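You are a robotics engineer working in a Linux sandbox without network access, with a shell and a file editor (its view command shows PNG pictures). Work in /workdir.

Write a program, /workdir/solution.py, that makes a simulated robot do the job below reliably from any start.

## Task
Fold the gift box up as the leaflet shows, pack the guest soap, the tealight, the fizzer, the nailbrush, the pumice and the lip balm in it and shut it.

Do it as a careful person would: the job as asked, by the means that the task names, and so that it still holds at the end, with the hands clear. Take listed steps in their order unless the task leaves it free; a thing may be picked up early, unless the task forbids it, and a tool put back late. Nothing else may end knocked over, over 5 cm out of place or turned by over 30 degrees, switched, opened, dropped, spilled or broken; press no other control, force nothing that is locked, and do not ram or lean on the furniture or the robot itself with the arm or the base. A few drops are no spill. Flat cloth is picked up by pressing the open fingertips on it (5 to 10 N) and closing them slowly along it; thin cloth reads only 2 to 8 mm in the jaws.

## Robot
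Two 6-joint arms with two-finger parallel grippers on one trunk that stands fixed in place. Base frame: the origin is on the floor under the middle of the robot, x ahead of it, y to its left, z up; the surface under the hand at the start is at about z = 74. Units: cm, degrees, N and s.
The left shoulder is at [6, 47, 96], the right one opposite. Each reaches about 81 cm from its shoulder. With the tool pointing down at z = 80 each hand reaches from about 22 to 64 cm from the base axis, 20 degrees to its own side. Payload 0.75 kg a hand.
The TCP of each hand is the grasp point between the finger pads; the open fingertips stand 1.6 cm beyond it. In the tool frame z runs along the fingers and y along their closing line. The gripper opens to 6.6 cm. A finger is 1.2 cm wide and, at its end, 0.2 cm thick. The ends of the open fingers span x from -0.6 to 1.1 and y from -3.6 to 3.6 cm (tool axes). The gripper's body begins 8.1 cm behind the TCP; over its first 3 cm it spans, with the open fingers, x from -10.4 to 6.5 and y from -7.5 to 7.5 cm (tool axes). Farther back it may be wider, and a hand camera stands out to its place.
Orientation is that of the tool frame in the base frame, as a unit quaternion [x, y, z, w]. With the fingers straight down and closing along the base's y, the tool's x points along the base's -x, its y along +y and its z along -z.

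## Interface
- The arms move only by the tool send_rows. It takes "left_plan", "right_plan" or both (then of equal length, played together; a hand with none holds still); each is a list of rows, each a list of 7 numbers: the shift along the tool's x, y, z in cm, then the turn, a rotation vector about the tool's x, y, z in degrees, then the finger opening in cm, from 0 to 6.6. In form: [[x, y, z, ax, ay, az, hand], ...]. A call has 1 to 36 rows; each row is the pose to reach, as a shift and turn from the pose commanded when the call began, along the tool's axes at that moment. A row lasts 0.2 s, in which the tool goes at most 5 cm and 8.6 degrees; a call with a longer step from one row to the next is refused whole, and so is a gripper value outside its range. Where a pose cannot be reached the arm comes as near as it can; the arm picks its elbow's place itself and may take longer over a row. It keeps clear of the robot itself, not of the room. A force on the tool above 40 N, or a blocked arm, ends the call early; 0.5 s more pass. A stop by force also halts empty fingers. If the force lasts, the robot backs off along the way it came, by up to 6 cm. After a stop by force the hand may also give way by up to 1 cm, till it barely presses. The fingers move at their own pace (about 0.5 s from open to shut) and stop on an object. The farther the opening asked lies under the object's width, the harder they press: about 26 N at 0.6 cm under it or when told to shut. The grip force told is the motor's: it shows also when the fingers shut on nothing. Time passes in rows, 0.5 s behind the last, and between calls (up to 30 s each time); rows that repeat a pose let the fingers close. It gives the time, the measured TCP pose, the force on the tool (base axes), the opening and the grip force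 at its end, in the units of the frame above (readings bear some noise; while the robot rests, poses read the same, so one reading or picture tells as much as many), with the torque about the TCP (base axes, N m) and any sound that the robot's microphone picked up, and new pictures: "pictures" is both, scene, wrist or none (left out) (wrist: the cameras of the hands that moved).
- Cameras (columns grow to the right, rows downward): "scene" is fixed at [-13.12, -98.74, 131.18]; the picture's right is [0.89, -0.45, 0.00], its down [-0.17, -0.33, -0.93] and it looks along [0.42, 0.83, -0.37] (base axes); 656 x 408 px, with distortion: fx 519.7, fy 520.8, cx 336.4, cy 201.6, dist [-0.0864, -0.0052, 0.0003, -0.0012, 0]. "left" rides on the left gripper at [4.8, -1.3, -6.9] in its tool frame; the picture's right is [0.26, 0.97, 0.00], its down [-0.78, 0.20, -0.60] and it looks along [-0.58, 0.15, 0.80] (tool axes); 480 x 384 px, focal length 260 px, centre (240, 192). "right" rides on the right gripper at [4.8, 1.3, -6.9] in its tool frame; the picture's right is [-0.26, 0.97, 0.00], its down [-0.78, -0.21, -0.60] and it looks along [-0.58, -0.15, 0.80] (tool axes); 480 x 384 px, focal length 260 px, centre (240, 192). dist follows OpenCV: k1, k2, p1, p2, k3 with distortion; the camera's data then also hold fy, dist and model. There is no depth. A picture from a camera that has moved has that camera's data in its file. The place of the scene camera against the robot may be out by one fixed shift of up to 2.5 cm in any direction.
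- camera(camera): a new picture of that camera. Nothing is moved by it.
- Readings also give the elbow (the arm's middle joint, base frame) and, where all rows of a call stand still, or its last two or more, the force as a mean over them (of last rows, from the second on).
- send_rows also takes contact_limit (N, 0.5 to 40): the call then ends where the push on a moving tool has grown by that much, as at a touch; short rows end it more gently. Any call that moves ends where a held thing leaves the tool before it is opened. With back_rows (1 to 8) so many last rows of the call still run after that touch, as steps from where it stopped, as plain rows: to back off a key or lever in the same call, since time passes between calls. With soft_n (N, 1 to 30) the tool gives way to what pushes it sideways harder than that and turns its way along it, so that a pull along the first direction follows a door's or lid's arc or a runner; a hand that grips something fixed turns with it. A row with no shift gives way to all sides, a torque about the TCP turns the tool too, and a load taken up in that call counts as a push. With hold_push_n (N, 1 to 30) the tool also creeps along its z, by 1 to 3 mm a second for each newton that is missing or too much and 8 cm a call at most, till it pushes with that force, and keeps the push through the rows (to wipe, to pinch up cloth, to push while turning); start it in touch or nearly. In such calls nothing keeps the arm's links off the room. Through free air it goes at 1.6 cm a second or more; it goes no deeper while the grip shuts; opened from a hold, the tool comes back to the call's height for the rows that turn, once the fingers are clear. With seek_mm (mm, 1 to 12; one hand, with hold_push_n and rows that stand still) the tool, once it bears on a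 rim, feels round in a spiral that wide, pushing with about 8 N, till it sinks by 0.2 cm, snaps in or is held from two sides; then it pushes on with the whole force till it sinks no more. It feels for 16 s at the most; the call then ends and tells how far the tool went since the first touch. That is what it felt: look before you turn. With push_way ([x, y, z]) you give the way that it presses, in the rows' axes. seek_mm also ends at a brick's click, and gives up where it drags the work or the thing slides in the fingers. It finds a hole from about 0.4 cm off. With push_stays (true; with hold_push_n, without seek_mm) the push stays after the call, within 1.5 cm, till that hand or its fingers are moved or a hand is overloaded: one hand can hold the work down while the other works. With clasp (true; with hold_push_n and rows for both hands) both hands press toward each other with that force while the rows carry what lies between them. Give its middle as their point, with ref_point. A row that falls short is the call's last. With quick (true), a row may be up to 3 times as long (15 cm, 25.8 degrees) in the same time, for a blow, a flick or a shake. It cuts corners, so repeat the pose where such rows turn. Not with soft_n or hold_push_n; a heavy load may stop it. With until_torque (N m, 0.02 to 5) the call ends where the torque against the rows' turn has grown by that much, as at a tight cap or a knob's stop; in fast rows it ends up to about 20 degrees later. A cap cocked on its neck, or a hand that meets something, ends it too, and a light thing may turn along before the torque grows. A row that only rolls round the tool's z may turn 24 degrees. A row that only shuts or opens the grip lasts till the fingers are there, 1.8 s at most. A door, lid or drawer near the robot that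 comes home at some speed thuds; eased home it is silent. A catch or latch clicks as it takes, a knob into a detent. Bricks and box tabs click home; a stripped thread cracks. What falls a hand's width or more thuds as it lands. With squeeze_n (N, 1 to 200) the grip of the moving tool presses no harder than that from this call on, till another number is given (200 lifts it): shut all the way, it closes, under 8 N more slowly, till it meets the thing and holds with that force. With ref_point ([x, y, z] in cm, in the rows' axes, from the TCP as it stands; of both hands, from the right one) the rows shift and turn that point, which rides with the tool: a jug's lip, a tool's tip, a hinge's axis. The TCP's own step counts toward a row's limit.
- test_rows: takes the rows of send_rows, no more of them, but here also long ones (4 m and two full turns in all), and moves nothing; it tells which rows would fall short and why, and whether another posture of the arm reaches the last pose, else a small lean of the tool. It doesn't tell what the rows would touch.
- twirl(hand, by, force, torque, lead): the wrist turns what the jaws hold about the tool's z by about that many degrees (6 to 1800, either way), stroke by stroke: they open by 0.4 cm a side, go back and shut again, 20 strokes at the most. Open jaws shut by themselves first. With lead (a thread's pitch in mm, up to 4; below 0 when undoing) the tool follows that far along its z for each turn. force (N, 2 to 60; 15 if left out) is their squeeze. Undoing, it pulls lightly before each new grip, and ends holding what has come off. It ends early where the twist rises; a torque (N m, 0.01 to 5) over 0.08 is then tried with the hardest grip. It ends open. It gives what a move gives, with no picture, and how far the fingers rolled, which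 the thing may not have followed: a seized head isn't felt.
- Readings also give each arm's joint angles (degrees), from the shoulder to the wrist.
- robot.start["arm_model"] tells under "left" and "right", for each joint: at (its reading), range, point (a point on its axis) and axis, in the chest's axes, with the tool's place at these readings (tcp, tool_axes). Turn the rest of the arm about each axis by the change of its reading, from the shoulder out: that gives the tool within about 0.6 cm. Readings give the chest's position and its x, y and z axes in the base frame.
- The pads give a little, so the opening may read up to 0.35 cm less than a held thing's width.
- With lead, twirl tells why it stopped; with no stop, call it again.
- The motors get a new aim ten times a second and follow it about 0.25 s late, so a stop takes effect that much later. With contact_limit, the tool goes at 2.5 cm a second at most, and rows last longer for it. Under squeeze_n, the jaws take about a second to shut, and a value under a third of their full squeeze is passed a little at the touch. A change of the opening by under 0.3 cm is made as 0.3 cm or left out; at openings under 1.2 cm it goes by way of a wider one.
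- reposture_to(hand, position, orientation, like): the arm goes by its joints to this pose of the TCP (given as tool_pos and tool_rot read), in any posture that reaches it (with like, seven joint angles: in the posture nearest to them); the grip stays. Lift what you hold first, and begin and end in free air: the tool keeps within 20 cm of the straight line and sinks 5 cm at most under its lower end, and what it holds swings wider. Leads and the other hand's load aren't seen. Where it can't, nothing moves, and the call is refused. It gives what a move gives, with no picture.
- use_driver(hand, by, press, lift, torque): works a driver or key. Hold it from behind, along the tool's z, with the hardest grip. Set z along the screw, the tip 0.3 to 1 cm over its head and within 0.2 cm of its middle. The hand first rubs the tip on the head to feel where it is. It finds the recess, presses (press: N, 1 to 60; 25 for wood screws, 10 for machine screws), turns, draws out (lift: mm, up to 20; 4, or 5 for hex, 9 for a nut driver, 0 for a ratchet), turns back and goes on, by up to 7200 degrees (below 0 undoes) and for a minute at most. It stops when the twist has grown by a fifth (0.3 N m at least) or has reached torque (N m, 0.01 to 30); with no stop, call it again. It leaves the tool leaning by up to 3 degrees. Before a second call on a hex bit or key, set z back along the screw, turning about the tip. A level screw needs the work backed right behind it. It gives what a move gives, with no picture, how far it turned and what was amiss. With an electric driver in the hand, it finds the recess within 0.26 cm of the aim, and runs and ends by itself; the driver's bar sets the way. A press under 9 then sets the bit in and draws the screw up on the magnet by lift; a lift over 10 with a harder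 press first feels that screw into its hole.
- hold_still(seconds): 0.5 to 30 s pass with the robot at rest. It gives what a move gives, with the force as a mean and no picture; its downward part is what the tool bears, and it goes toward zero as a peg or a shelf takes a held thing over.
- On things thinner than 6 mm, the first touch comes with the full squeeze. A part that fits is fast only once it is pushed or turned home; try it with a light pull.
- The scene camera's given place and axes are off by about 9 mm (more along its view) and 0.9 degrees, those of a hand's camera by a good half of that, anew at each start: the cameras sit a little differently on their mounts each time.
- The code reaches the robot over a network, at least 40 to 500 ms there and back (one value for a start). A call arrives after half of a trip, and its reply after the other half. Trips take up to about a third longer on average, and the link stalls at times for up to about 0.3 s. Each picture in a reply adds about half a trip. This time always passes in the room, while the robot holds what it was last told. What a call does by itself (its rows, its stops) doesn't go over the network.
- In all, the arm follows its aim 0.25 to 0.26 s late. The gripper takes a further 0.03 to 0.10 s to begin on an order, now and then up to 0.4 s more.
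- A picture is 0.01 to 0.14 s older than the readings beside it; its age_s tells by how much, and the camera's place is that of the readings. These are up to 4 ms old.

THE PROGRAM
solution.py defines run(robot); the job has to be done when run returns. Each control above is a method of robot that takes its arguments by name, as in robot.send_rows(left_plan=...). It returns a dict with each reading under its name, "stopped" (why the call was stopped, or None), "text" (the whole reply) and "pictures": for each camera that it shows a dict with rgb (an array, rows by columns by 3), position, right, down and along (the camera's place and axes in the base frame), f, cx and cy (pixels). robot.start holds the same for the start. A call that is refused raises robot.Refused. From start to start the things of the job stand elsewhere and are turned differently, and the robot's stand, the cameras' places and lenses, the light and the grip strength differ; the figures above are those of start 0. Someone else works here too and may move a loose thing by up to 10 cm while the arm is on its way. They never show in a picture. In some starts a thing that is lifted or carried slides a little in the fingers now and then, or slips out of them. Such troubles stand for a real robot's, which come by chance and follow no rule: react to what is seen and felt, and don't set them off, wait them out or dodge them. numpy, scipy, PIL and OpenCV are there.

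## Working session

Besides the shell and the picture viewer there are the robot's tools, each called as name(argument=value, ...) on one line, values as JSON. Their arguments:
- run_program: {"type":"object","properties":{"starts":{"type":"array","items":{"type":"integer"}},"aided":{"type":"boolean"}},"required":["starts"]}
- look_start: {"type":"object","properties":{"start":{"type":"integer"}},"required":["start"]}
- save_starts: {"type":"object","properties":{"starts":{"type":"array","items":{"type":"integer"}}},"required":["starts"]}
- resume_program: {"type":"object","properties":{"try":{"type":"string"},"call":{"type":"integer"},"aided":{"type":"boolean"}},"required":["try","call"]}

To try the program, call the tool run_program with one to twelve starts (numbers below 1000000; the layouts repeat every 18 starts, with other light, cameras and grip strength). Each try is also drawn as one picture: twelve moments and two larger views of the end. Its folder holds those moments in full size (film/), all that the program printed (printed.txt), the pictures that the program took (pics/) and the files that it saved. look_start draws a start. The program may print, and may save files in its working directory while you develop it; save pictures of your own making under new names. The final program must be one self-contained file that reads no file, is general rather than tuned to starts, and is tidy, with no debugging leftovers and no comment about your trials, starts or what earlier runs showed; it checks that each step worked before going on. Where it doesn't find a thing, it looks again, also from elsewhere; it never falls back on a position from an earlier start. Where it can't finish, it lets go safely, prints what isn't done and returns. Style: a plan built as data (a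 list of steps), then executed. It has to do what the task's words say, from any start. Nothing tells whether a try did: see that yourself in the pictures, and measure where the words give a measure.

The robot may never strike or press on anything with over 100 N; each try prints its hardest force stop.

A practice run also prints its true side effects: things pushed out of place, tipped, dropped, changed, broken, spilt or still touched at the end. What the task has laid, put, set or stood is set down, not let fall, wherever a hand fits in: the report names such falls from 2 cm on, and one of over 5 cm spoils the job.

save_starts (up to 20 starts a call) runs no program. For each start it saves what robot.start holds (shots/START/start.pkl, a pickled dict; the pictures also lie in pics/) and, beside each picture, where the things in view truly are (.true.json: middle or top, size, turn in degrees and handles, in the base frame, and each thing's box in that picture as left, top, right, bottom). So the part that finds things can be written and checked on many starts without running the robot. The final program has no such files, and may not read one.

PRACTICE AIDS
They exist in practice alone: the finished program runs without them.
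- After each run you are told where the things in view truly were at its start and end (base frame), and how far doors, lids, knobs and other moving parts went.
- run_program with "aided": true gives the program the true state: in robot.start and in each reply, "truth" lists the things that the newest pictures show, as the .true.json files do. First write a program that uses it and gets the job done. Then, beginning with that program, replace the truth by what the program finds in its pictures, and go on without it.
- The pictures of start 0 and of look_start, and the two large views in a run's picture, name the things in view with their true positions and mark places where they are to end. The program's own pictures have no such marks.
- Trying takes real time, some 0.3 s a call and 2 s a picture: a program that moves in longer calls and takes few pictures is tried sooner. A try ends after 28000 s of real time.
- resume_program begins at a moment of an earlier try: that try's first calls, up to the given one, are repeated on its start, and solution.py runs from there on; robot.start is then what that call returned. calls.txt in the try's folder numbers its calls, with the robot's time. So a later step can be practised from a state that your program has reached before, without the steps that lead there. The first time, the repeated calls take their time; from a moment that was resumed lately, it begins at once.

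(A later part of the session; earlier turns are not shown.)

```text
truly, at the end (base frame, cm): gift box middle [36.7, -4.5, 74.1], turned -175.0 degrees; guest soap middle [41.6, -7.3, 75.2], turned 94.0 degrees; gift box inside top [36.7, -4.6, 74.3], turned -175.0 degrees; tealight middle [35.0, -1.7, 75.1], turned -87.0 degrees; fizzer middle [30.9, -2.0, 75.2], turned -38.0 degrees; nailbrush middle [36.6, -6.8, 75.2], turned -86.0 degrees; pumice middle [31.9, -7.8, 75.2], turned -86.0 degrees; lip balm middle [40.5, -1.1, 75.2], turned -62.0 degrees; gift box back wall middle [37.3, -12.0, 76.5], turned to 87.5 degrees (shut 90.0, open 0.0); gift box left back ear middle [43.7, -11.0, 76.5], turned to 89.4 degrees (shut 90.0, open 0.0); gift box right back ear middle [30.8, -12.1, 76.5], turned to 89.4 degrees (shut 90.0, open 0.0); gift box lid middle [36.7, -5.2, 78.5], turned to 95.2 degrees (shut 90.0, open 0.0); gift box wall top middle [36.1, 2.6, 78.9], turned to 86.0 degrees (shut 90.0, open 0.0); gift box left lid wing middle [45.4, -4.3, 76.7], turned to 89.7 degrees (shut 90.0, open 0.0); gift box left side middle [45.8, -3.7, 76.5], turned to 89.7 degrees (shut 90.0, open 0.0); gift box right lid wing middle [28.1, -5.7, 76.7], turned to 91.1 degrees (shut 90.0, open 0.0)
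truly, parts that move: gift box right side turns from 90 (shut) to 0 (open) degrees: 0 at the start, 0 to 161.5 on the way, 90.1 at the end; gift box right front ear turns from 90 (shut) to 0 (open) degrees: -0 at the start, -78.9 to 165.9 on the way, 89.6 at the end; gift box right back ear turns from 90 (shut) to 0 (open) degrees: 0 at the start, -78.9 to 164.3 on the way, 89.4 at the end; gift box front wall turns from 90 (shut) to 0 (open) degrees: -0 at the start, -0 to 90.6 on the way, 89.4 at the end; gift box wall top turns from 90 (shut) to 0 (open) degrees: -0 at the start, -0.5 to 98.6 on the way, 86 at the end; gift box back wall turns from 90 (shut) to 0 (open) degrees: -0 at the start, -0.3 to 90.5 on the way, 87.5 at the end; gift box inner wall turns from 90 (shut) to 0 (open) degrees: 0 at the start, -0.4 to 98.6 on the way, 93.1 at the end; gift box lid turns from 90 (shut) to 0 (open) degrees: 0 at the start, -0.4 to 95.2 on the way, 95.2 at the end
The box is folded, packed and shut.

start 184: the program ran to its end; ended at 1193 s after 467 calls; force stops 0; side effects: none; picture: runs/095_start184/film.png
truly, at the start (base frame, cm): gift box middle [48.7, -5.0, 74.1], turned -174.0 degrees; guest soap middle [62.8, 22.5, 74.9], turned 46.0 degrees; gift box inside top [48.7, -5.2, 74.3], turned -174.0 degrees; tealight middle [66.6, 14.6, 74.8], turned -96.0 degrees; fizzer middle [43.8, 25.6, 74.9], turned 82.0 degrees; nailbrush middle [58.7, -47.1, 74.9], turned 85.0 degrees; pumice middle [43.1, -41.0, 74.9], turned 12.0 degrees; lip balm middle [49.7, -43.3, 74.9], turned -87.0 degrees; gift box right lid wing middle [40.2, -25.3, 74.1], turned to 0.0 degrees (shut 90.0, open 0.0); gift box lid flap middle [51.5, -32.7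, 74.1], turned to 0.0 degrees (shut 90.0, open 0.0); gift box right front ear middle [36.3, 3.8, 74.1], turned to -0.0 degrees (shut 90.0, open 0.0); gift box lid middle [50.6, -24.0, 74.1], turned to 0.0 degrees (shut 90.0, open 0.0); gift box right back ear middle [38.2, -15.9, 74.1], turned to 0.0 degrees (shut 90.0, open 0.0); gift box inner wall middle [47.2, 10.0, 74.1], turned to 0.0 degrees (shut 90.0, open 0.0); gift box wall top middle [47.5, 7.4, 74.1], turned to -0.0 degrees (shut 90.0, open 0.0); gift box front wall middle [47.7, 4.7, 74.1], turned to -0.0 degrees (shut 90.0, open 0.0)
truly, at the end (base frame, cm): gift box inside top [42.9, -2.8, 74.3], turned -177.0 degrees; gift box back wall middle [43.4, -10.1, 76.5], turned to 87.5 degrees (shut 90.0, open 0.0); gift box wall top middle [42.5, 4.4, 78.9], turned to 81.5 degrees (shut 90.0, open 0.0); gift box lid middle [43.0, -3.4, 78.5], turned to 95.2 degrees (shut 90.0, open 0.0); gift box front wall middle [42.5, 4.8, 76.5], turned to 89.5 degrees (shut 90.0, open 0.0); gift box inner wall middle [42.5, 4.1, 76.6], turned to 97.6 degrees (shut 90.0, open 0.0); gift box lid flap middle [42.5, 3.6, 76.3], turned to 84.4 degrees (shut 90.0, open 0.0); gift box right side middle [33.8, -3.2, 76.5], turned to 90.4 degrees (shut 90.0, open 0.0)
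truly, parts that move: gift box right lid wing turns from 90 (shut) to 0 (open) degrees: 0 at the start, -0.1 to 172 on the way, 91.5 at the end; gift box lid flap turns from 90 (shut) to 0 (open) degrees: 0 at the start, 0 to 120.1 on the way, 84.4 at the end; gift box right front ear turns from 90 (shut) to 0 (open) degrees: -0 at the start, -78.9 to 171.3 on the way, 89.6 at the end; gift box lid turns from 90 (shut) to 0 (open) degrees: 0 at the start, -0.4 to 95.2 on the way, 95.2 at the end; gift box right back ear turns from 90 (shut) to 0 (open) degrees: 0 at the start, -78.9 to 172 on the way, 89.4 at the end; gift box inner wall turns from 90 (shut) to 0 (open) degrees: 0 at the start, -0.9 to 110 on the way, 97.6 at the end; gift box wall top turns from 90 (shut) to 0 (open) degrees: -0 at the start, -1.2 to 98.7 on the way, 81.5 at the end; gift box front wall turns from 90 (shut) to 0 (open) degrees: -0 at the start, -0 to 90.6 on the way, 89.5 at the end
The box is folded, packed and shut.

start 185: the program ran to its end; ended at 1100 s after 462 calls; force stops 2, the hardest at 40 N; side effects: none; picture: runs/095_start185/film.png
truly, at the start (base frame, cm): gift box middle [35.9, 0.7, 74.1], turned -166.0 degrees; guest soap middle [31.9, 25.0, 74.9], turned 123.0 degrees; gift box inside top [36.0, 0.5, 74.3], turned -166.0 degrees; tealight middle [41.6, 26.9, 74.8], turned -153.0 degrees; fizzer middle [54.6, 26.5, 74.9], turned 27.0 degrees; nailbrush middle [63.1, -43.4, 74.9], turned -1.0 degrees; pumice middle [54.2, -31.5, 74.9], turned -18.0 degrees; lip balm middle [29.9, -33.2, 74.9], turned 54.0 degrees; gift box right lid wing middle [30.4, -20.6, 74.1], turned to 0.0 degrees (shut 90.0, open 0.0); gift box right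 back ear middle [27.1, -11.5, 74.1], turned to 0.0 degrees (shut 90.0, open 0.0); gift box lid middle [40.5, -17.8, 74.1], turned to 0.0 degrees (shut 90.0, open 0.0); gift box wall top middle [32.9, 12.8, 74.1], turned to -0.0 degrees (shut 90.0, open 0.0); gift box back wall middle [38.3, -8.8, 74.1], turned to -0.0 degrees (shut 90.0, open 0.0); gift box inner wall middle [32.3, 15.4, 74.1], turned to 0.0 degrees (shut 90.0, open 0.0); gift box front wall middle [33.6, 10.2, 74.1], turned to -0.0 degrees (shut 90.0, open 0.0); gift box right side middle [24.8, -2.1, 74.1], turned to 0.0 degrees (shut 90.0, open 0.0)
truly, at the end (base frame, cm): gift box middle [37.0, -4.0, 74.1], turned -177.0 degrees; guest soap middle [41.7, -6.8, 75.2], turned -88.0 degrees; gift box inside top [37.0, -4.1, 74.3], turned -177.0 degrees; tealight middle [35.9, -0.9, 75.1], turned 90.0 degrees; fizzer middle [31.0, -1.4, 75.2], turned -61.0 degrees; nailbrush middle [37.1, -7.1, 75.2], turned 92.0 degrees; pumice middle [32.3, -7.2, 75.2], turned -87.0 degrees; lip balm middle [41.1, -0.8, 75.2], turned 41.0 degrees; gift box back wall middle [37.3, -11.5, 76.5], turned to 87.5 degrees (shut 90.0, open 0.0); gift box left back ear middle [43.8, -10.7, 76.5], turned to 89.4 degrees (shut 90.0, open 0.0); gift box right back ear middle [30.8, -11.4, 76.5], turned to 89.4 degrees (shut 90.0, open 0.0); gift box lid middle [37.0, -4.7, 78.5], turned to 95.2 degrees (shut 90.0, open 0.0); gift box wall top middle [36.6, 3.1, 78.9], turned to 80.8 degrees (shut 90.0, open 0.0); gift box left lid wing middle [45.7, -4.0, 76.7], turned to 89.5 degrees (shut 90.0, open 0.0); gift box front wall middle [36.6, 3.4, 76.5], turned to 89.5 degrees (shut 90.0, open 0.0); gift box left side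 middle [46.1, -3.5, 76.5], turned to 90.1 degrees (shut 90.0, open 0.0)
truly, parts that move: gift box right lid wing turns from 90 (shut) to 0 (open) degrees: 0 at the start, 0 to 172 on the way, 91.8 at the end; gift box right back ear turns from 90 (shut) to 0 (open) degrees: 0 at the start, -78.9 to 171.6 on the way, 89.4 at the end; gift box lid turns from 90 (shut) to 0 (open) degrees: 0 at the start, -1.2 to 95.2 on the way, 95.2 at the end; gift box wall top turns from 90 (shut) to 0 (open) degrees: -0 at the start, -1.4 to 98.9 on the way, 80.8 at the end; gift box back wall turns from 90 (shut) to 0 (open) degrees: -0 at the start, -0 to 90.5 on the way, 87.5 at the end; gift box inner wall turns from 90 (shut) to 0 (open) degrees: 0 at the start, -1 to 109.7 on the way, 98.2 at the end; gift box front wall turns from 90 (shut) to 0 (open) degrees: -0 at the start, -0 to 90.6 on the way, 89.5 at the end; gift box right side turns from 90 (shut) to 0 (open) degrees: 0 at the start, 0 to 161.4 on the way, 90.2 at the end
Trying to fold the near wing of the lid: stopped in row 1 (right hand): the force on the tool passed its limit at 40 N (the readings are from after the stop); the commanded pose is now the measured one.
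Trying to fold the near wing of the lid: stopped in row 10 (right hand): the force on the tool passed its limit at 40 N (the readings are from after the stop); the commanded pose is now the measured one.
Trying to pack the guest soap: the guest soap is not in the fingers.
The box is folded, packed and shut.
```

```bash
cd /workdir; cat runs/095_start179/printed.txt; ls runs/095_start179 runs/095_start179/film; ls runs/095_start179/pics | wc -l; grep -n -i "click" runs/095_start179/calls.txt | head -30; head -c 1500 runs/095_start179/calls.txt
```

```text
Trying to fold the far wing of the lid: the box has moved.
Trying to fold the flap of the lid: the finger did not get under the flap.
Trying to pack the pumice: the pumice is not in the fingers.
Trying to shut the lid: the lid does not stay shut.
The box is folded, packed and shut.
runs/095_start179:
calls.txt
film
film.png
pics
printed.txt
solution.py

runs/095_start179/film:
00_0s.png
01_47s.png
02_84s.png
03_142s.png
04_206s.png
05_324s.png
06_454s.png
07_660s.png
08_775s.png
09_956s.png
10_1120s.png
11_1349s.png
328
1 1.0 s reposture_to
2 1.8 s reposture_to
3 6.7 s send_rows
4 9.3 s send_rows
5 12.7 s send_rows
6 16.2 s send_rows
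7 19.6 s send_rows
8 23.0 s send_rows
9 25.2 s send_rows
10 28.2 s send_rows
11 30.2 s send_rows
12 33.2 s send_rows
13 35.7 s send_rows
14 37.8 s send_rows
15 39.4 s send_rows
16 41.9 s send_rows
17 43.6 s send_rows
18 45.7 s send_rows
19 47.0 s send_rows
20 54.0 s send_rows
21 56.4 s send_rows
22 58.6 s send_rows
23 60.0 s send_rows
24 60.9 s send_rows
25 65.1 s send_rows
26 67.7 s send_rows
27 70.5 s send_rows
28 75.3 s send_rows
29 78.2 s send_rows
30 80.8 s send_rows
31 83.6 s send_rows
32 88.3 s send_rows
33 91.1 s send_rows
34 93.7 s send_rows
35 96.7 s send_rows
36 101.4 s send_rows
37 104.2 s send_rows
38 106.9 s send_rows
39 110.0 s send_rows
40 114.6 s send_rows
41 117.5 s send_rows
42 120.3 s send_rows
43 122.7 s send_rows
44 126.9 s send_rows
45 127.8 s send_rows
46 128.6 s send_rows
47 129.4 s send_rows
48 130.2 s send_rows
49 131.1 s send_rows
50 131.9 s send_rows
51 132.8 s send_rows
52 133.6 s send_rows
53 134.4 s send_rows
54 135.2 s send_rows
55 136.2 s send_rows
56 137.0 s send_rows
57 137.8 s send_rows
58 138.7 s send_rows
59 139.5 s send_rows
60 140.3 s send_rows
61 141.2 s send_rows
62 142.0 s send_rows
63 142.9 s send_rows
64 143.7 s send_rows
65 144.6 s send_rows
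66 148.4 s send_rows
67 150.7 s send_rows
68 153.3 s send_rows
69 155.9 s send_rows
70 159.0 s send_rows
71 164.6 s send_rows
72 167.0 s send_rows
73 169.0 s send_rows
74 170.4 
```

View /workdir/runs/095_start179/film.png

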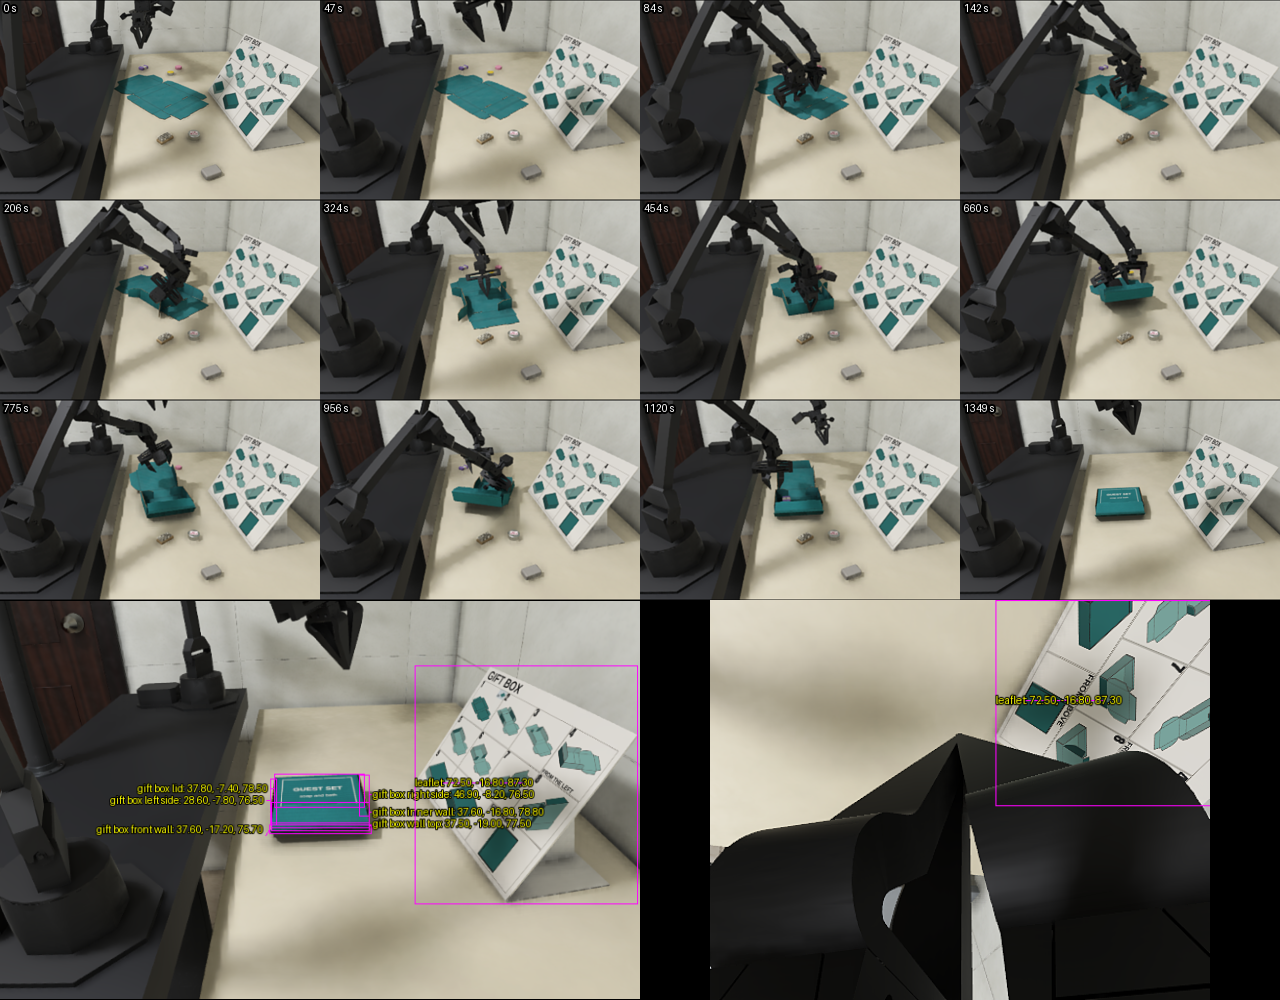

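```bash
cd /workdir; R=runs/095_start179; ls $R/pics | grep png | tr '\n' ' '; echo; awk '$2>395 && $2<680 {printf "%s:%s ", $1, $2}' $R/calls.txt; echo; cat $R/pics/$(ls $R/pics | grep json | sed -n 60p); sed -n '/^def front_shut/,/^def /p' src/*.py; sed -n '/    def look/,/    def /p' src/j_work.py; grep -n "clicks" src/c_hands.py
```

```text
000_left.png 000_right.png 000_scene.png 003_left.png 003_right.png 005_left.png 005_right.png 006_left.png 006_right.png 008_left.png 008_right.png 009_left.png 009_right.png 011_left.png 011_right.png 012_left.png 012_right.png 017_left.png 018_left.png 020_left.png 022_right.png 024_right.png 025_right.png 028_left.png 035_right.png 041_left.png 041_right.png 047_left.png 047_right.png 053_left.png 053_right.png 059_left.png 059_right.png 061_right.png 089_right.png 095_right.png 101_left.png 106_left.png 106_right.png 107_left.png 114_left.png 114_right.png 115_left.png 131_left.png 150_left.png 153_right.png 161_right.png 163_left.png 169_right.png 174_right.png 177_left.png 183_right.png 188_right.png 192_right.png 196_left.png 201_right.png 206_left.png 206_right.png 211_left.png 211_right.png 212_right.png 215_left.png 220_right.png 244_right.png 249_right.png 254_left.png 259_left.png 262_right.png 267_left.png 272_left.png 276_left.png 282_right.png 286_right.png 289_left.png 290_right.png 293_right.png 295_left.png 297_right.png 304_right.png 306_right.png 311_left.png 315_left.png 315_right.png 320_left.png 320_right.png 321_left.png 331_left.png 334_right.png 336_right.png 337_right.png 338_left.png 340_right.png 345_left.png 351_left.png 351_right.png 352_left.png 361_left.png 365_left.png 367_right.png 373_left.png 377_left.png 377_right.png 378_left.png 389_left.png 392_right.png 393_right.png 394_right.png 395_left.png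 405_right.png 406_right.png 411_left.png 416_left.png 416_right.png 420_left.png 420_right.png 425_left.png 425_right.png 426_left.png 431_left.png 431_right.png 432_left.png 447_left.png 450_right.png 451_right.png 452_left.png 454_right.png 455_right.png 456_left.png 465_right.png 467_left.png 473_left.png 477_left.png 478_left.png 483_left.png 487_left.png 488_left.png 496_left.png 497_left.png 502_left.png 506_left.png 508_right.png 515_left.png 518_right.png 523_right.png 527_right.png 528_right.png 534_right.png 535_left.png 537_right.png 538_right.png 539_right.png 545_right.png 549_right.png 550_right.png 555_right.png 559_right.png 560_right.png 565_left.png 579_left.png 581_right.png 582_right.png 583_right.png 589_left.png 603_left.png 
168:396.9 169:400.2 170:407.2 171:410.4 172:413.1 173:415.1 174:417.6 175:420.9 176:423.4 177:425.6 178:427.0 179:427.9 180:430.5 181:438.4 182:440.8 183:442.1 184:443.3 185:444.3 186:445.7 187:447.2 188:448.9 189:449.9 190:451.7 191:453.1 192:454.4 193:455.4 194:456.4 195:458.3 196:459.9 197:462.2 198:463.8 199:464.6 200:466.1 201:468.3 202:470.2 203:472.3 204:475.0 205:478.3 206:482.5 207:485.0 208:486.6 209:488.1 210:489.0 211:492.0 212:493.1 213:498.5 214:504.8 215:507.4 216:510.3 217:512.3 218:518.4 219:520.8 220:522.4 221:523.9 222:524.7 223:528.1 224:529.2 225:534.4 226:540.7 227:543.8 228:546.4 229:548.6 230:551.4 231:556.6 232:559.6 233:561.6 234:563.1 235:563.9 236:566.5 237:574.6 238:577.2 239:581.8 240:584.7 241:586.8 242:589.0 243:591.5 244:593.6 245:597.5 246:600.9 247:603.5 248:606.8 249:610.5 250:613.3 251:614.5 252:615.9 253:617.5 254:619.3 255:621.6 256:623.0 257:625.1 258:627.7 259:631.3 260:633.5 261:634.8 262:635.7 263:640.5 264:643.2 265:646.5 266:651.1 267:654.2 268:656.9 269:660.4 270:665.0 271:668.1 272:670.9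 273:673.4 274:677.9 275:678.9 276:679.7 
{"position": [38.5, -21.71, 88.73], "right": [0.0978, 0.9886, 0.1142], "down": [0.7731, -0.1477, 0.6169], "along": [0.6267, 0.0279, -0.7787], "f": 259.9, "cx": 240.0, "cy": 192.0, "age_s": 0.034}def front_shut(box):
    return box.angles["front wall"] > 82 and box.angles["wall top"] + box.angles["inner wall"] > 168


def work_wall(bench, worker, touches, speed=3, rest=1, **options):
    def look(self, *panels, busy=None):
        """Look at the box, from elsewhere if need be, till it is made out and the angles of some panels are known."""
        arms = [arm for arm in self.hands.arms if arm is not busy and not arm.steady]
        used = []
        for _ in range(4):
            targets = np.concatenate([self.box.corners(name) for name in ("base", *panels)])
            options = []
            for arm in arms:
                q, eyes, seen = vantages(arm, self.hands.other(arm), targets, self.blocks(), (25, 32, 39))
                worth = seen.mean(1) - 0.002 * np.abs(q - arm.aim).max(1)
                for name in panels:
                    sight = self.box.on(name, PANELS[name].length) - eyes
                    worth += 15 * np.abs(sight @ self.box.frame(name)[1][:, 0]) / np.sum(sight ** 2, 1) / len(panels)
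                for eye in used:
                    worth -= np.exp(-np.linalg.norm(eyes - eye, axis=1) / 10)
                options += [(worth.max(), arm, q[worth.argmax()], eyes[worth.argmax()])] if len(q) else []
            if not options:
                break
            _, arm, q, eye = max(options, key=lambda option: option[0])
            used.append(eye)
            self.travel(arm, q, WIDE_OPEN, picture=True)
            if self.glance(arm, search=True) and all(self.doubts[name] < 5 for name in panels):
                return
        raise Failed("the box is not made out")

    def arrive(self, arm, stroke, turn_of_hand):
18:        self.clicks = 0
26:        self.clicks += reply["text"].count("click")
```

```bash
cd /workdir; cat > dev/mont.py <<'E'
import sys, cv2, numpy as np
run=sys.argv[1]; cols=int(sys.argv[2]); names=sys.argv[3:]
ims=[]
for n in names:
    im=cv2.imread(f'runs/{run}/pics/{n}.png'); w=1500//cols; im=cv2.resize(im,(w,w*4//5),interpolation=cv2.INTER_AREA)
    cv2.putText(im,n,(3,14),0,0.5,(0,0,255),1); ims.append(im)
while len(ims)%cols: ims.append(ims[0]*0)
cv2.imwrite('v/a.png',np.vstack([np.hstack(ims[i:i+cols]) for i in range(0,len(ims),cols)]))
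E
python dev/mont.py 095_start179 5 215_left 220_right 244_right 249_right 254_left 259_left 262_right 267_left 272_left 276_left 282_right 286_right 289_left 290_right 293_right 295_left 297_right 304_right 306_right 311_left; sed -n 165,245p runs/095_start179/calls.txt | awk '{printf "%s:%s:%s ", $1,$2,substr($4,1,4)}'; sed -n 10,45p src/c_hands.py
```

```text
165:383.9:send 166:391.0:send 167:394.2:send 168:396.9:send 169:400.2:send 170:407.2:send 171:410.4:send 172:413.1:send 173:415.1:send 174:417.6:send 175:420.9:send 176:423.4:send 177:425.6:send 178:427.0:send 179:427.9:send 180:430.5:send 181:438.4:send 182:440.8:send 183:442.1:send 184:443.3:send 185:444.3:send 186:445.7:send 187:447.2:send 188:448.9:send 189:449.9:send 190:451.7:send 191:453.1:send 192:454.4:send 193:455.4:send 194:456.4:send 195:458.3:send 196:459.9:send 197:462.2:send 198:463.8:send 199:464.6:send 200:466.1:send 201:468.3:send 202:470.2:send 203:472.3:send 204:475.0:send 205:478.3:send 206:482.5:send 207:485.0:send 208:486.6:send 209:488.1:send 210:489.0:send 211:492.0:send 212:493.1:send 213:498.5:send 214:504.8:send 215:507.4:send 216:510.3:send 217:512.3:send 218:518.4:send 219:520.8:send 220:522.4:send 221:523.9:send 222:524.7:send 223:528.1:send 224:529.2:send 225:534.4:send 226:540.7:send 227:543.8:send 228:546.4:send 229:548.6:send 230:551.4:send 231:556.6:send 232:559.6:send 233:561.6:send 234:563.1:send 235:563.9:send 236:566.5:send 237:574.6:send 238:577.2:send 239:581.8:send 240:584.7:send 241:586.8:send 242:589.0:send 243:591.5:send 244:593.6:send 245:597.5:send 

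class Hands:
    """Plays paths of both arms as rows and keeps the last reply."""

    def __init__(self, robot):
        self.robot = robot
        self.reply = robot.start
        self.clicks = 0
        self.left, self.right = self.arms = [Arm(name, robot.start) for name in ("left", "right")]

    def other(self, arm):
        return self.left if arm is self.right else self.right

    def take(self, reply):
        self.reply = reply
        self.clicks += reply["text"].count("click")
        for arm in self.arms:
            arm.read(reply)

    def anchor(self, arm):
        """Make the arm's command known by giving it outright; where that is refused, it waits for freer air."""
        if arm.known:
            return
        tcp, rot = arm.order(arm.aim)
        like = np.insert(arm.aim, 2, 0)
        with suppress(self.robot.Refused):
            self.take(self.robot.reposture_to(hand=arm.name, position=tcp.tolist(), like=like.tolist(),
                                              orientation=Rotation.from_matrix(rot).as_quat().tolist()))
            arm.known = True

    def line(self, arm, poses, speed, start=None):
        """Rows (readings, opening) through poses (tip, axes[, opening]) at a speed in cm a second."""
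        rows = []
        last, opening = (arm.goal, arm.opening) if start is None else (arm.pose(start[0]), start[1])
        for pose in poses:
```

View /workdir/v/a.png

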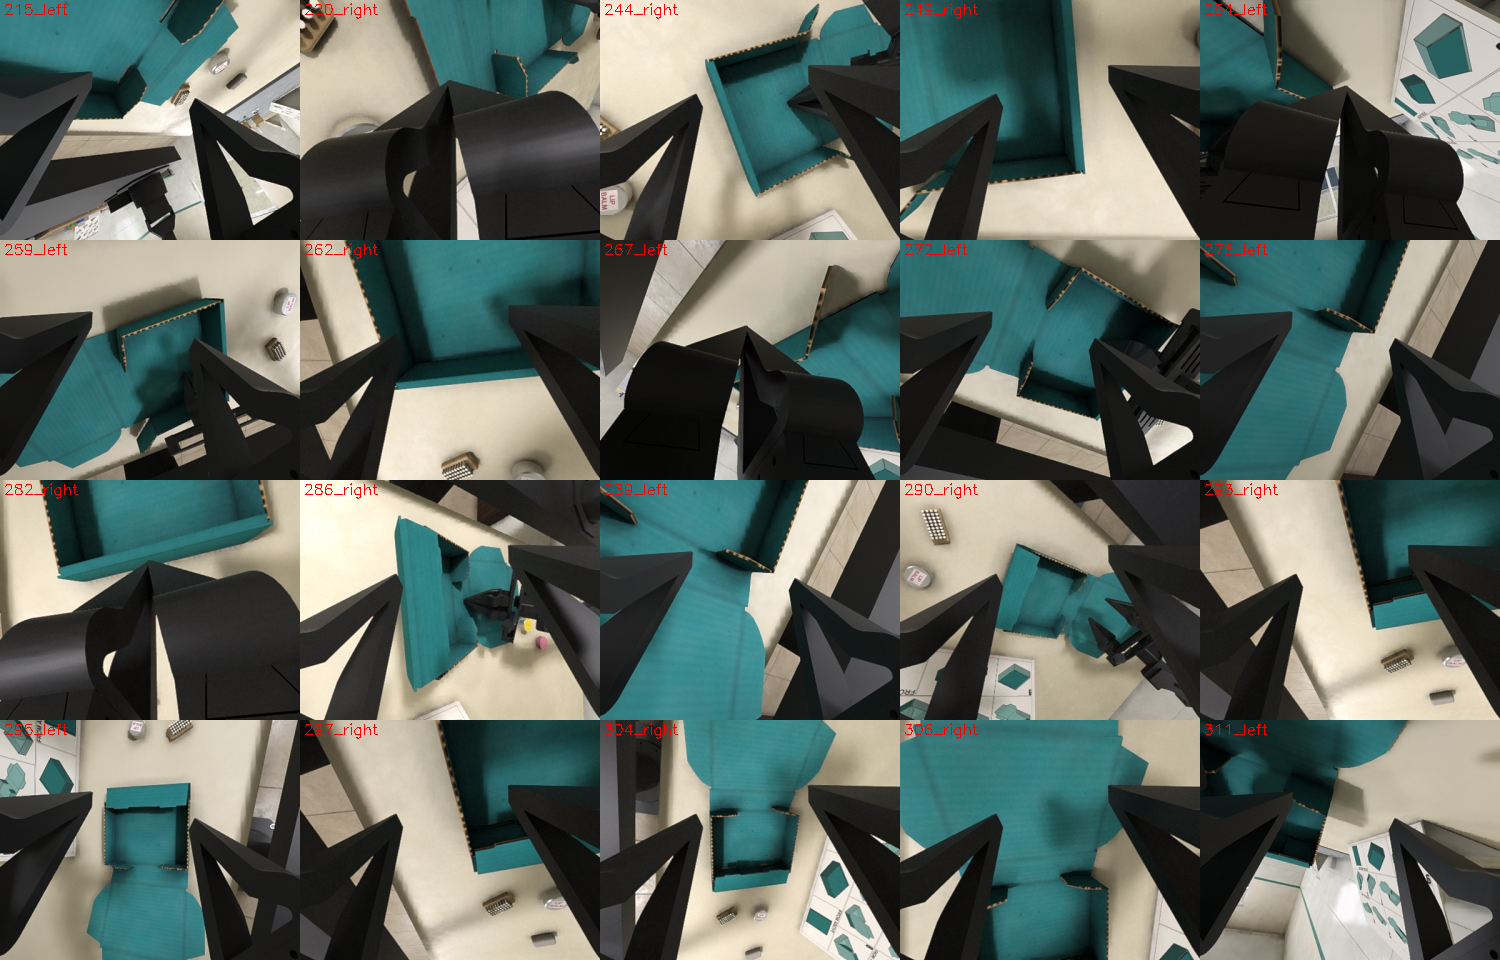

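```bash
cd /workdir; sed -n '/^def raise_back/,/^def contents/p' src/k_steps.py | head -150; sed -n '/^def tipping/,/^def /p;/^def rolled/,/^def /p;/^def rolling/,/^def /p' src/*.py; python dev/mont.py 095_start179 3 244_right 272_left 282_right 286_right 290_right 295_left; cat dev/build.py | head -60
```

```text
def raise_back(bench, bend, least, station):
    """Hold the back wall down and swing the tray up to it, so that only its crease bends and not the lid's."""
    def make(box):
        stroke = rearing(box, bend)
        return stroke, [holding(box, 0, 9.8, 22, [touch.box for touch in stroke.touches[-7:-4]])]

    if bench.box.angles["back wall"] < least:
        arm, turn_of_hand = bench.prepare(make, station)
        stroke = rearing(bench.box, bend)
        bench.expect({"back wall": 33}, 90)
        bench.run(arm, stroke, turn_of_hand, stroke.touches[1:-4], 4, 2)
        bench.run(arm, stroke, turn_of_hand, stroke.touches[-4:])
        bench.look("back wall")
    if bench.box.angles["back wall"] < least:
        raise Failed("the back wall springs back too far")


def set_down(bench, station):
    """Bring a box that lies on its back wall down onto its base."""
    bench.let_go()
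    if bench.box.tip:
        bench.settle(lambda box: bench.ferry(box, box.place)[0], station)
    if bench.box.tip:
        bench.shift(bench.box.place)
    if bench.box.tip:
        raise Failed("the box stays on its back wall")


TUCKED, LEVEL = 166, 178


def shutting_strokes(box):
    last = lowering(box)[-1].box
    return shutting(box), [steadying(box, 0, 18, [last.bent({"lid": last.angles["lid"] + more}) for more in (0, 4, 8)])]


def lid_under(bench, arm):
    """The lid's angle as the fingertip that presses on it tells."""
    _, y, z = (arm.pose()[0] - bench.box.point(0, 7.3, 4.84)) @ rot_z(bench.box.place[2])
    return 94.6 - heading((-y, z))


def tuck_flap(bench, station):
    """Push the lid over and lead its flap in behind the front wall."""
    if bench.box.angles["lid"] > 25:
        bench.expect({"flap": 60}, 70)
        bench.look("flap")
    arm, turn_of_hand = bench.prepare(shutting_strokes, station)
    box = bench.box.bent({"flap": min(bench.box.angles["flap"], 80)})
    pusher, tucker = (arm, shutting(box), turn_of_hand), bench.holder
    other, hold, _ = tucker
    bench.expect({"back wall": 60, "lid": 50}, 90)
    bench.run(*pusher, lowering(box)[1:], 4)
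    other.steady, bench.holder = False, None
    clear = Touch(box.point(0, -11, 8.5), box)
    bench.run(*tucker, [hold.touches[-3], clear], 6)
    bench.run(*pusher, [pressing(box, np.clip(122 - box.angles["flap"], 55, 62), 3.5)], 3)
    box = box.bent({"lid": lid_under(bench, arm)})
    if box.angles["lid"] > 68:
        raise Failed("the lid has gone down too early")
    bench.run(*tucker, [on_flap(box, box.angles["lid"], box.angles["flap"], away) for away in (2.5, 1)], 4)
    pairs = tucking(box, 112)
    bench.run_both((pusher, tucker), pairs[:5])
    bench.run_both((pusher, tucker), pairs[5:])
    bench.run_both((pusher, tucker), leaving(box))
    bench.run(*tucker, [clear], 8, 0)
    if lid_under(bench, arm) < 79:
        raise Failed("the flap does not go in")
    pat_lid(bench, *pusher)


def pat_lid(bench, arm, stroke, turn_of_hand):
    """Press the lid home, lift the hand off and see how the lid stays."""
    touches = patting(bench.box).touches
    bench.run(arm, stroke, turn_of_hand, touches[2:3], 3, 2)
    bench.run(arm, stroke, turn_of_hand, touches[3:], 3)
    bench.expect({"back wall": 88, "lid": 93}, 90)
    bench.expect({"flap": 86}, 2)
    bench.park(bench.hands.other(arm))
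    bench.look("lid")


def shut_lid(bench, station):
    """Tuck the lid's flap in, and press the lid till it lies level."""
    if bench.box.slope < TUCKED:
        tuck_flap(bench, station)
    for _ in range(2):
        if TUCKED <= bench.box.slope < LEVEL:
            stroke = patting(bench.box)
            arm, (turns, _) = max(((arm, rank(arm, stroke, bench.things())) for arm in bench.hands.arms),
                                  key=lambda option: option[1][1].max(initial=0))
            if not len(turns):
                raise Failed("no hand reaches the lid")
            bench.park(bench.hands.other(arm))
            bench.enter(arm, stroke, turns[0])
            pat_lid(bench, arm, stroke, turns[0])
    if bench.box.slope < LEVEL:
        raise Failed("the lid does not stay shut")


# ---------------------------------------------------------------- packing

GRIP = 10


def inside(box, place):
    return bool(np.all(np.abs((place - box.place)[:2] @ rot_z(box.place[2])[:2, :2]) < (9, 7.4)))


def off_lid(box, places):
    """How far places on the table are from the open lid, seen from above."""
    columns = places[..., None, :] * (1, 1, 0) + np.outer(TABLE + np.arange(0, 15, 0.5), UP)
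    return distance(columns, box.blocks(set(PANELS) - set(family("back wall")))).min(-1)


def contents(bench, box):
def rolled(wall, fold):
    """The angles of the front's three creases, when its inner half is folded so far over."""
    top = min(max(fold / 2, fold - 14), 90)
    return {"front wall": wall, "wall top": top, "inner wall": fold - top}


def hinged(shift, rot, name, angle):
def rolling(box, ease=0.0):
    """One finger raises the front wall and turns the inner wall over, while the other bears inward on the front wall;
    then they pinch the two together. A wall that is half rolled already is taken between the fingers instead.
    The front wall leans out a little, and by the ease more, while the inner wall passes over the ears."""
    out = box.way(0, -1)
    under, rest = box.point(0, -17.3, 0.3), box.angles["wall top"] + box.angles["inner wall"]

    def tilted(angle):
        return turn(angle * np.cross(UP, out))

    def round_wall(wall, away, back=0.0):
        now = box.bent({"front wall": wall})
        outer = now.on("front wall", 3, 0, -CARD / 2 - away)
        return Touch(outer + tilted(40) @ (back * UP - WIDE_OPEN * out), now, opening=WIDE_OPEN, pitch=tilted(40))

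    if rest > 45:
        begin = box.angles["front wall"]
        touches = [*(round_wall(begin, 0.85, back) for back in (9, 4, 0)),
                   *(round_wall(wall, 0) for wall in np.linspace(begin, 88, 4))]
    else:
        touches = [Touch(under + 1.5 * out + 6 * UP, box, pitch=tilted(40)),
                   Touch(under + 1.5 * out, box, pitch=tilted(40)), Touch(under, box, -2 * out, pitch=tilted(40))]
        for wall, opening in ((25, 0), (40, 1.5), (55, 3.0), (72, 4.5)):
            now = box.bent(rolled(wall, 13))
            touches.append(Touch(now.on("inner wall", 4.63, 0, -CARD / 2) - 1.6 * UP, now,
                                 3.3 * now.frame("inner wall")[1][:, 2], -UP, opening, tilted(40)))
    folds = (30, 90, 40), (50, 88, 40), (70, 86, 35), (90, 86, 25), (110, 87, 10), (128, 89, 0), (143, 90, 0)
    for fold, wall, tilt in folds[sum(int(rest > passed) for passed in (45, 55)):]:
        now = box.bent(rolled(wall - ease * (60 < fold < 120), fold))
        lever = np.interp(fold, (30, 110, 143), (3.3, 3.4, 4.4))
        normal, point = now.frame("inner wall")[1][:, 2], now.on("inner wall", lever, 0, -CARD / 2)
        force = 24 / lever * normal * torque("inner wall", fold, rest) / torque("inner wall", fold)
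        opening = (((now.on("front wall", 4, 0, -CARD / 2) - point) @ out) / cos(tilt)
                   + np.interp(fold, (30, 50, 110), (2, 1.2, 0)))
        if fold > 90:
            force = force * UP - (3 if fold < 120 else 5) * out
        touches.append(Touch(point, now, force, normal, opening, tilted(tilt)))
    for opening, press in ((3.3, 7), (2.5, 2), (1.8, 0), (1.2, 0)):
        touches.append(Touch(box.point(0, opening - 7.55, CARD), now, -press * UP - 4 * out, opening=opening))
    return Stroke(touches, ramps(out, (0,), spins=range(-30, 31, 5)), out, ("front wall", "wall top", "inner wall"))


def astride(box, height, opening, down=0.0, out=0.0, tilt=0.0, x=0.0):
# usage: build.py "python settings or file" [run:checkpoint ...]
import sys,glob,base64,zlib,pickle,os
src=''.join(open(f).read() for f in sorted(glob.glob('/workdir/src/*.py')))
state=[]
for a in sys.argv[2:]:
    run,ck=a.split(':'); raw=open(f'/workdir/runs/{run}/ck_{ck}.pkl','rb').read(); state.append(base64.b64encode(zlib.compress(raw)).decode())
    print(run,'resume call',pickle.loads(raw)['n'])
extra=open(sys.argv[1]).read() if os.path.exists(sys.argv[1]) else sys.argv[1]
out=src+'\nSTATE=%r\n'%state+open('/workdir/dev/harness.py').read()+'\n'+extra+'\n'
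compile(out,'solution.py','exec'); open('/workdir/solution.py','w').write(out)
```

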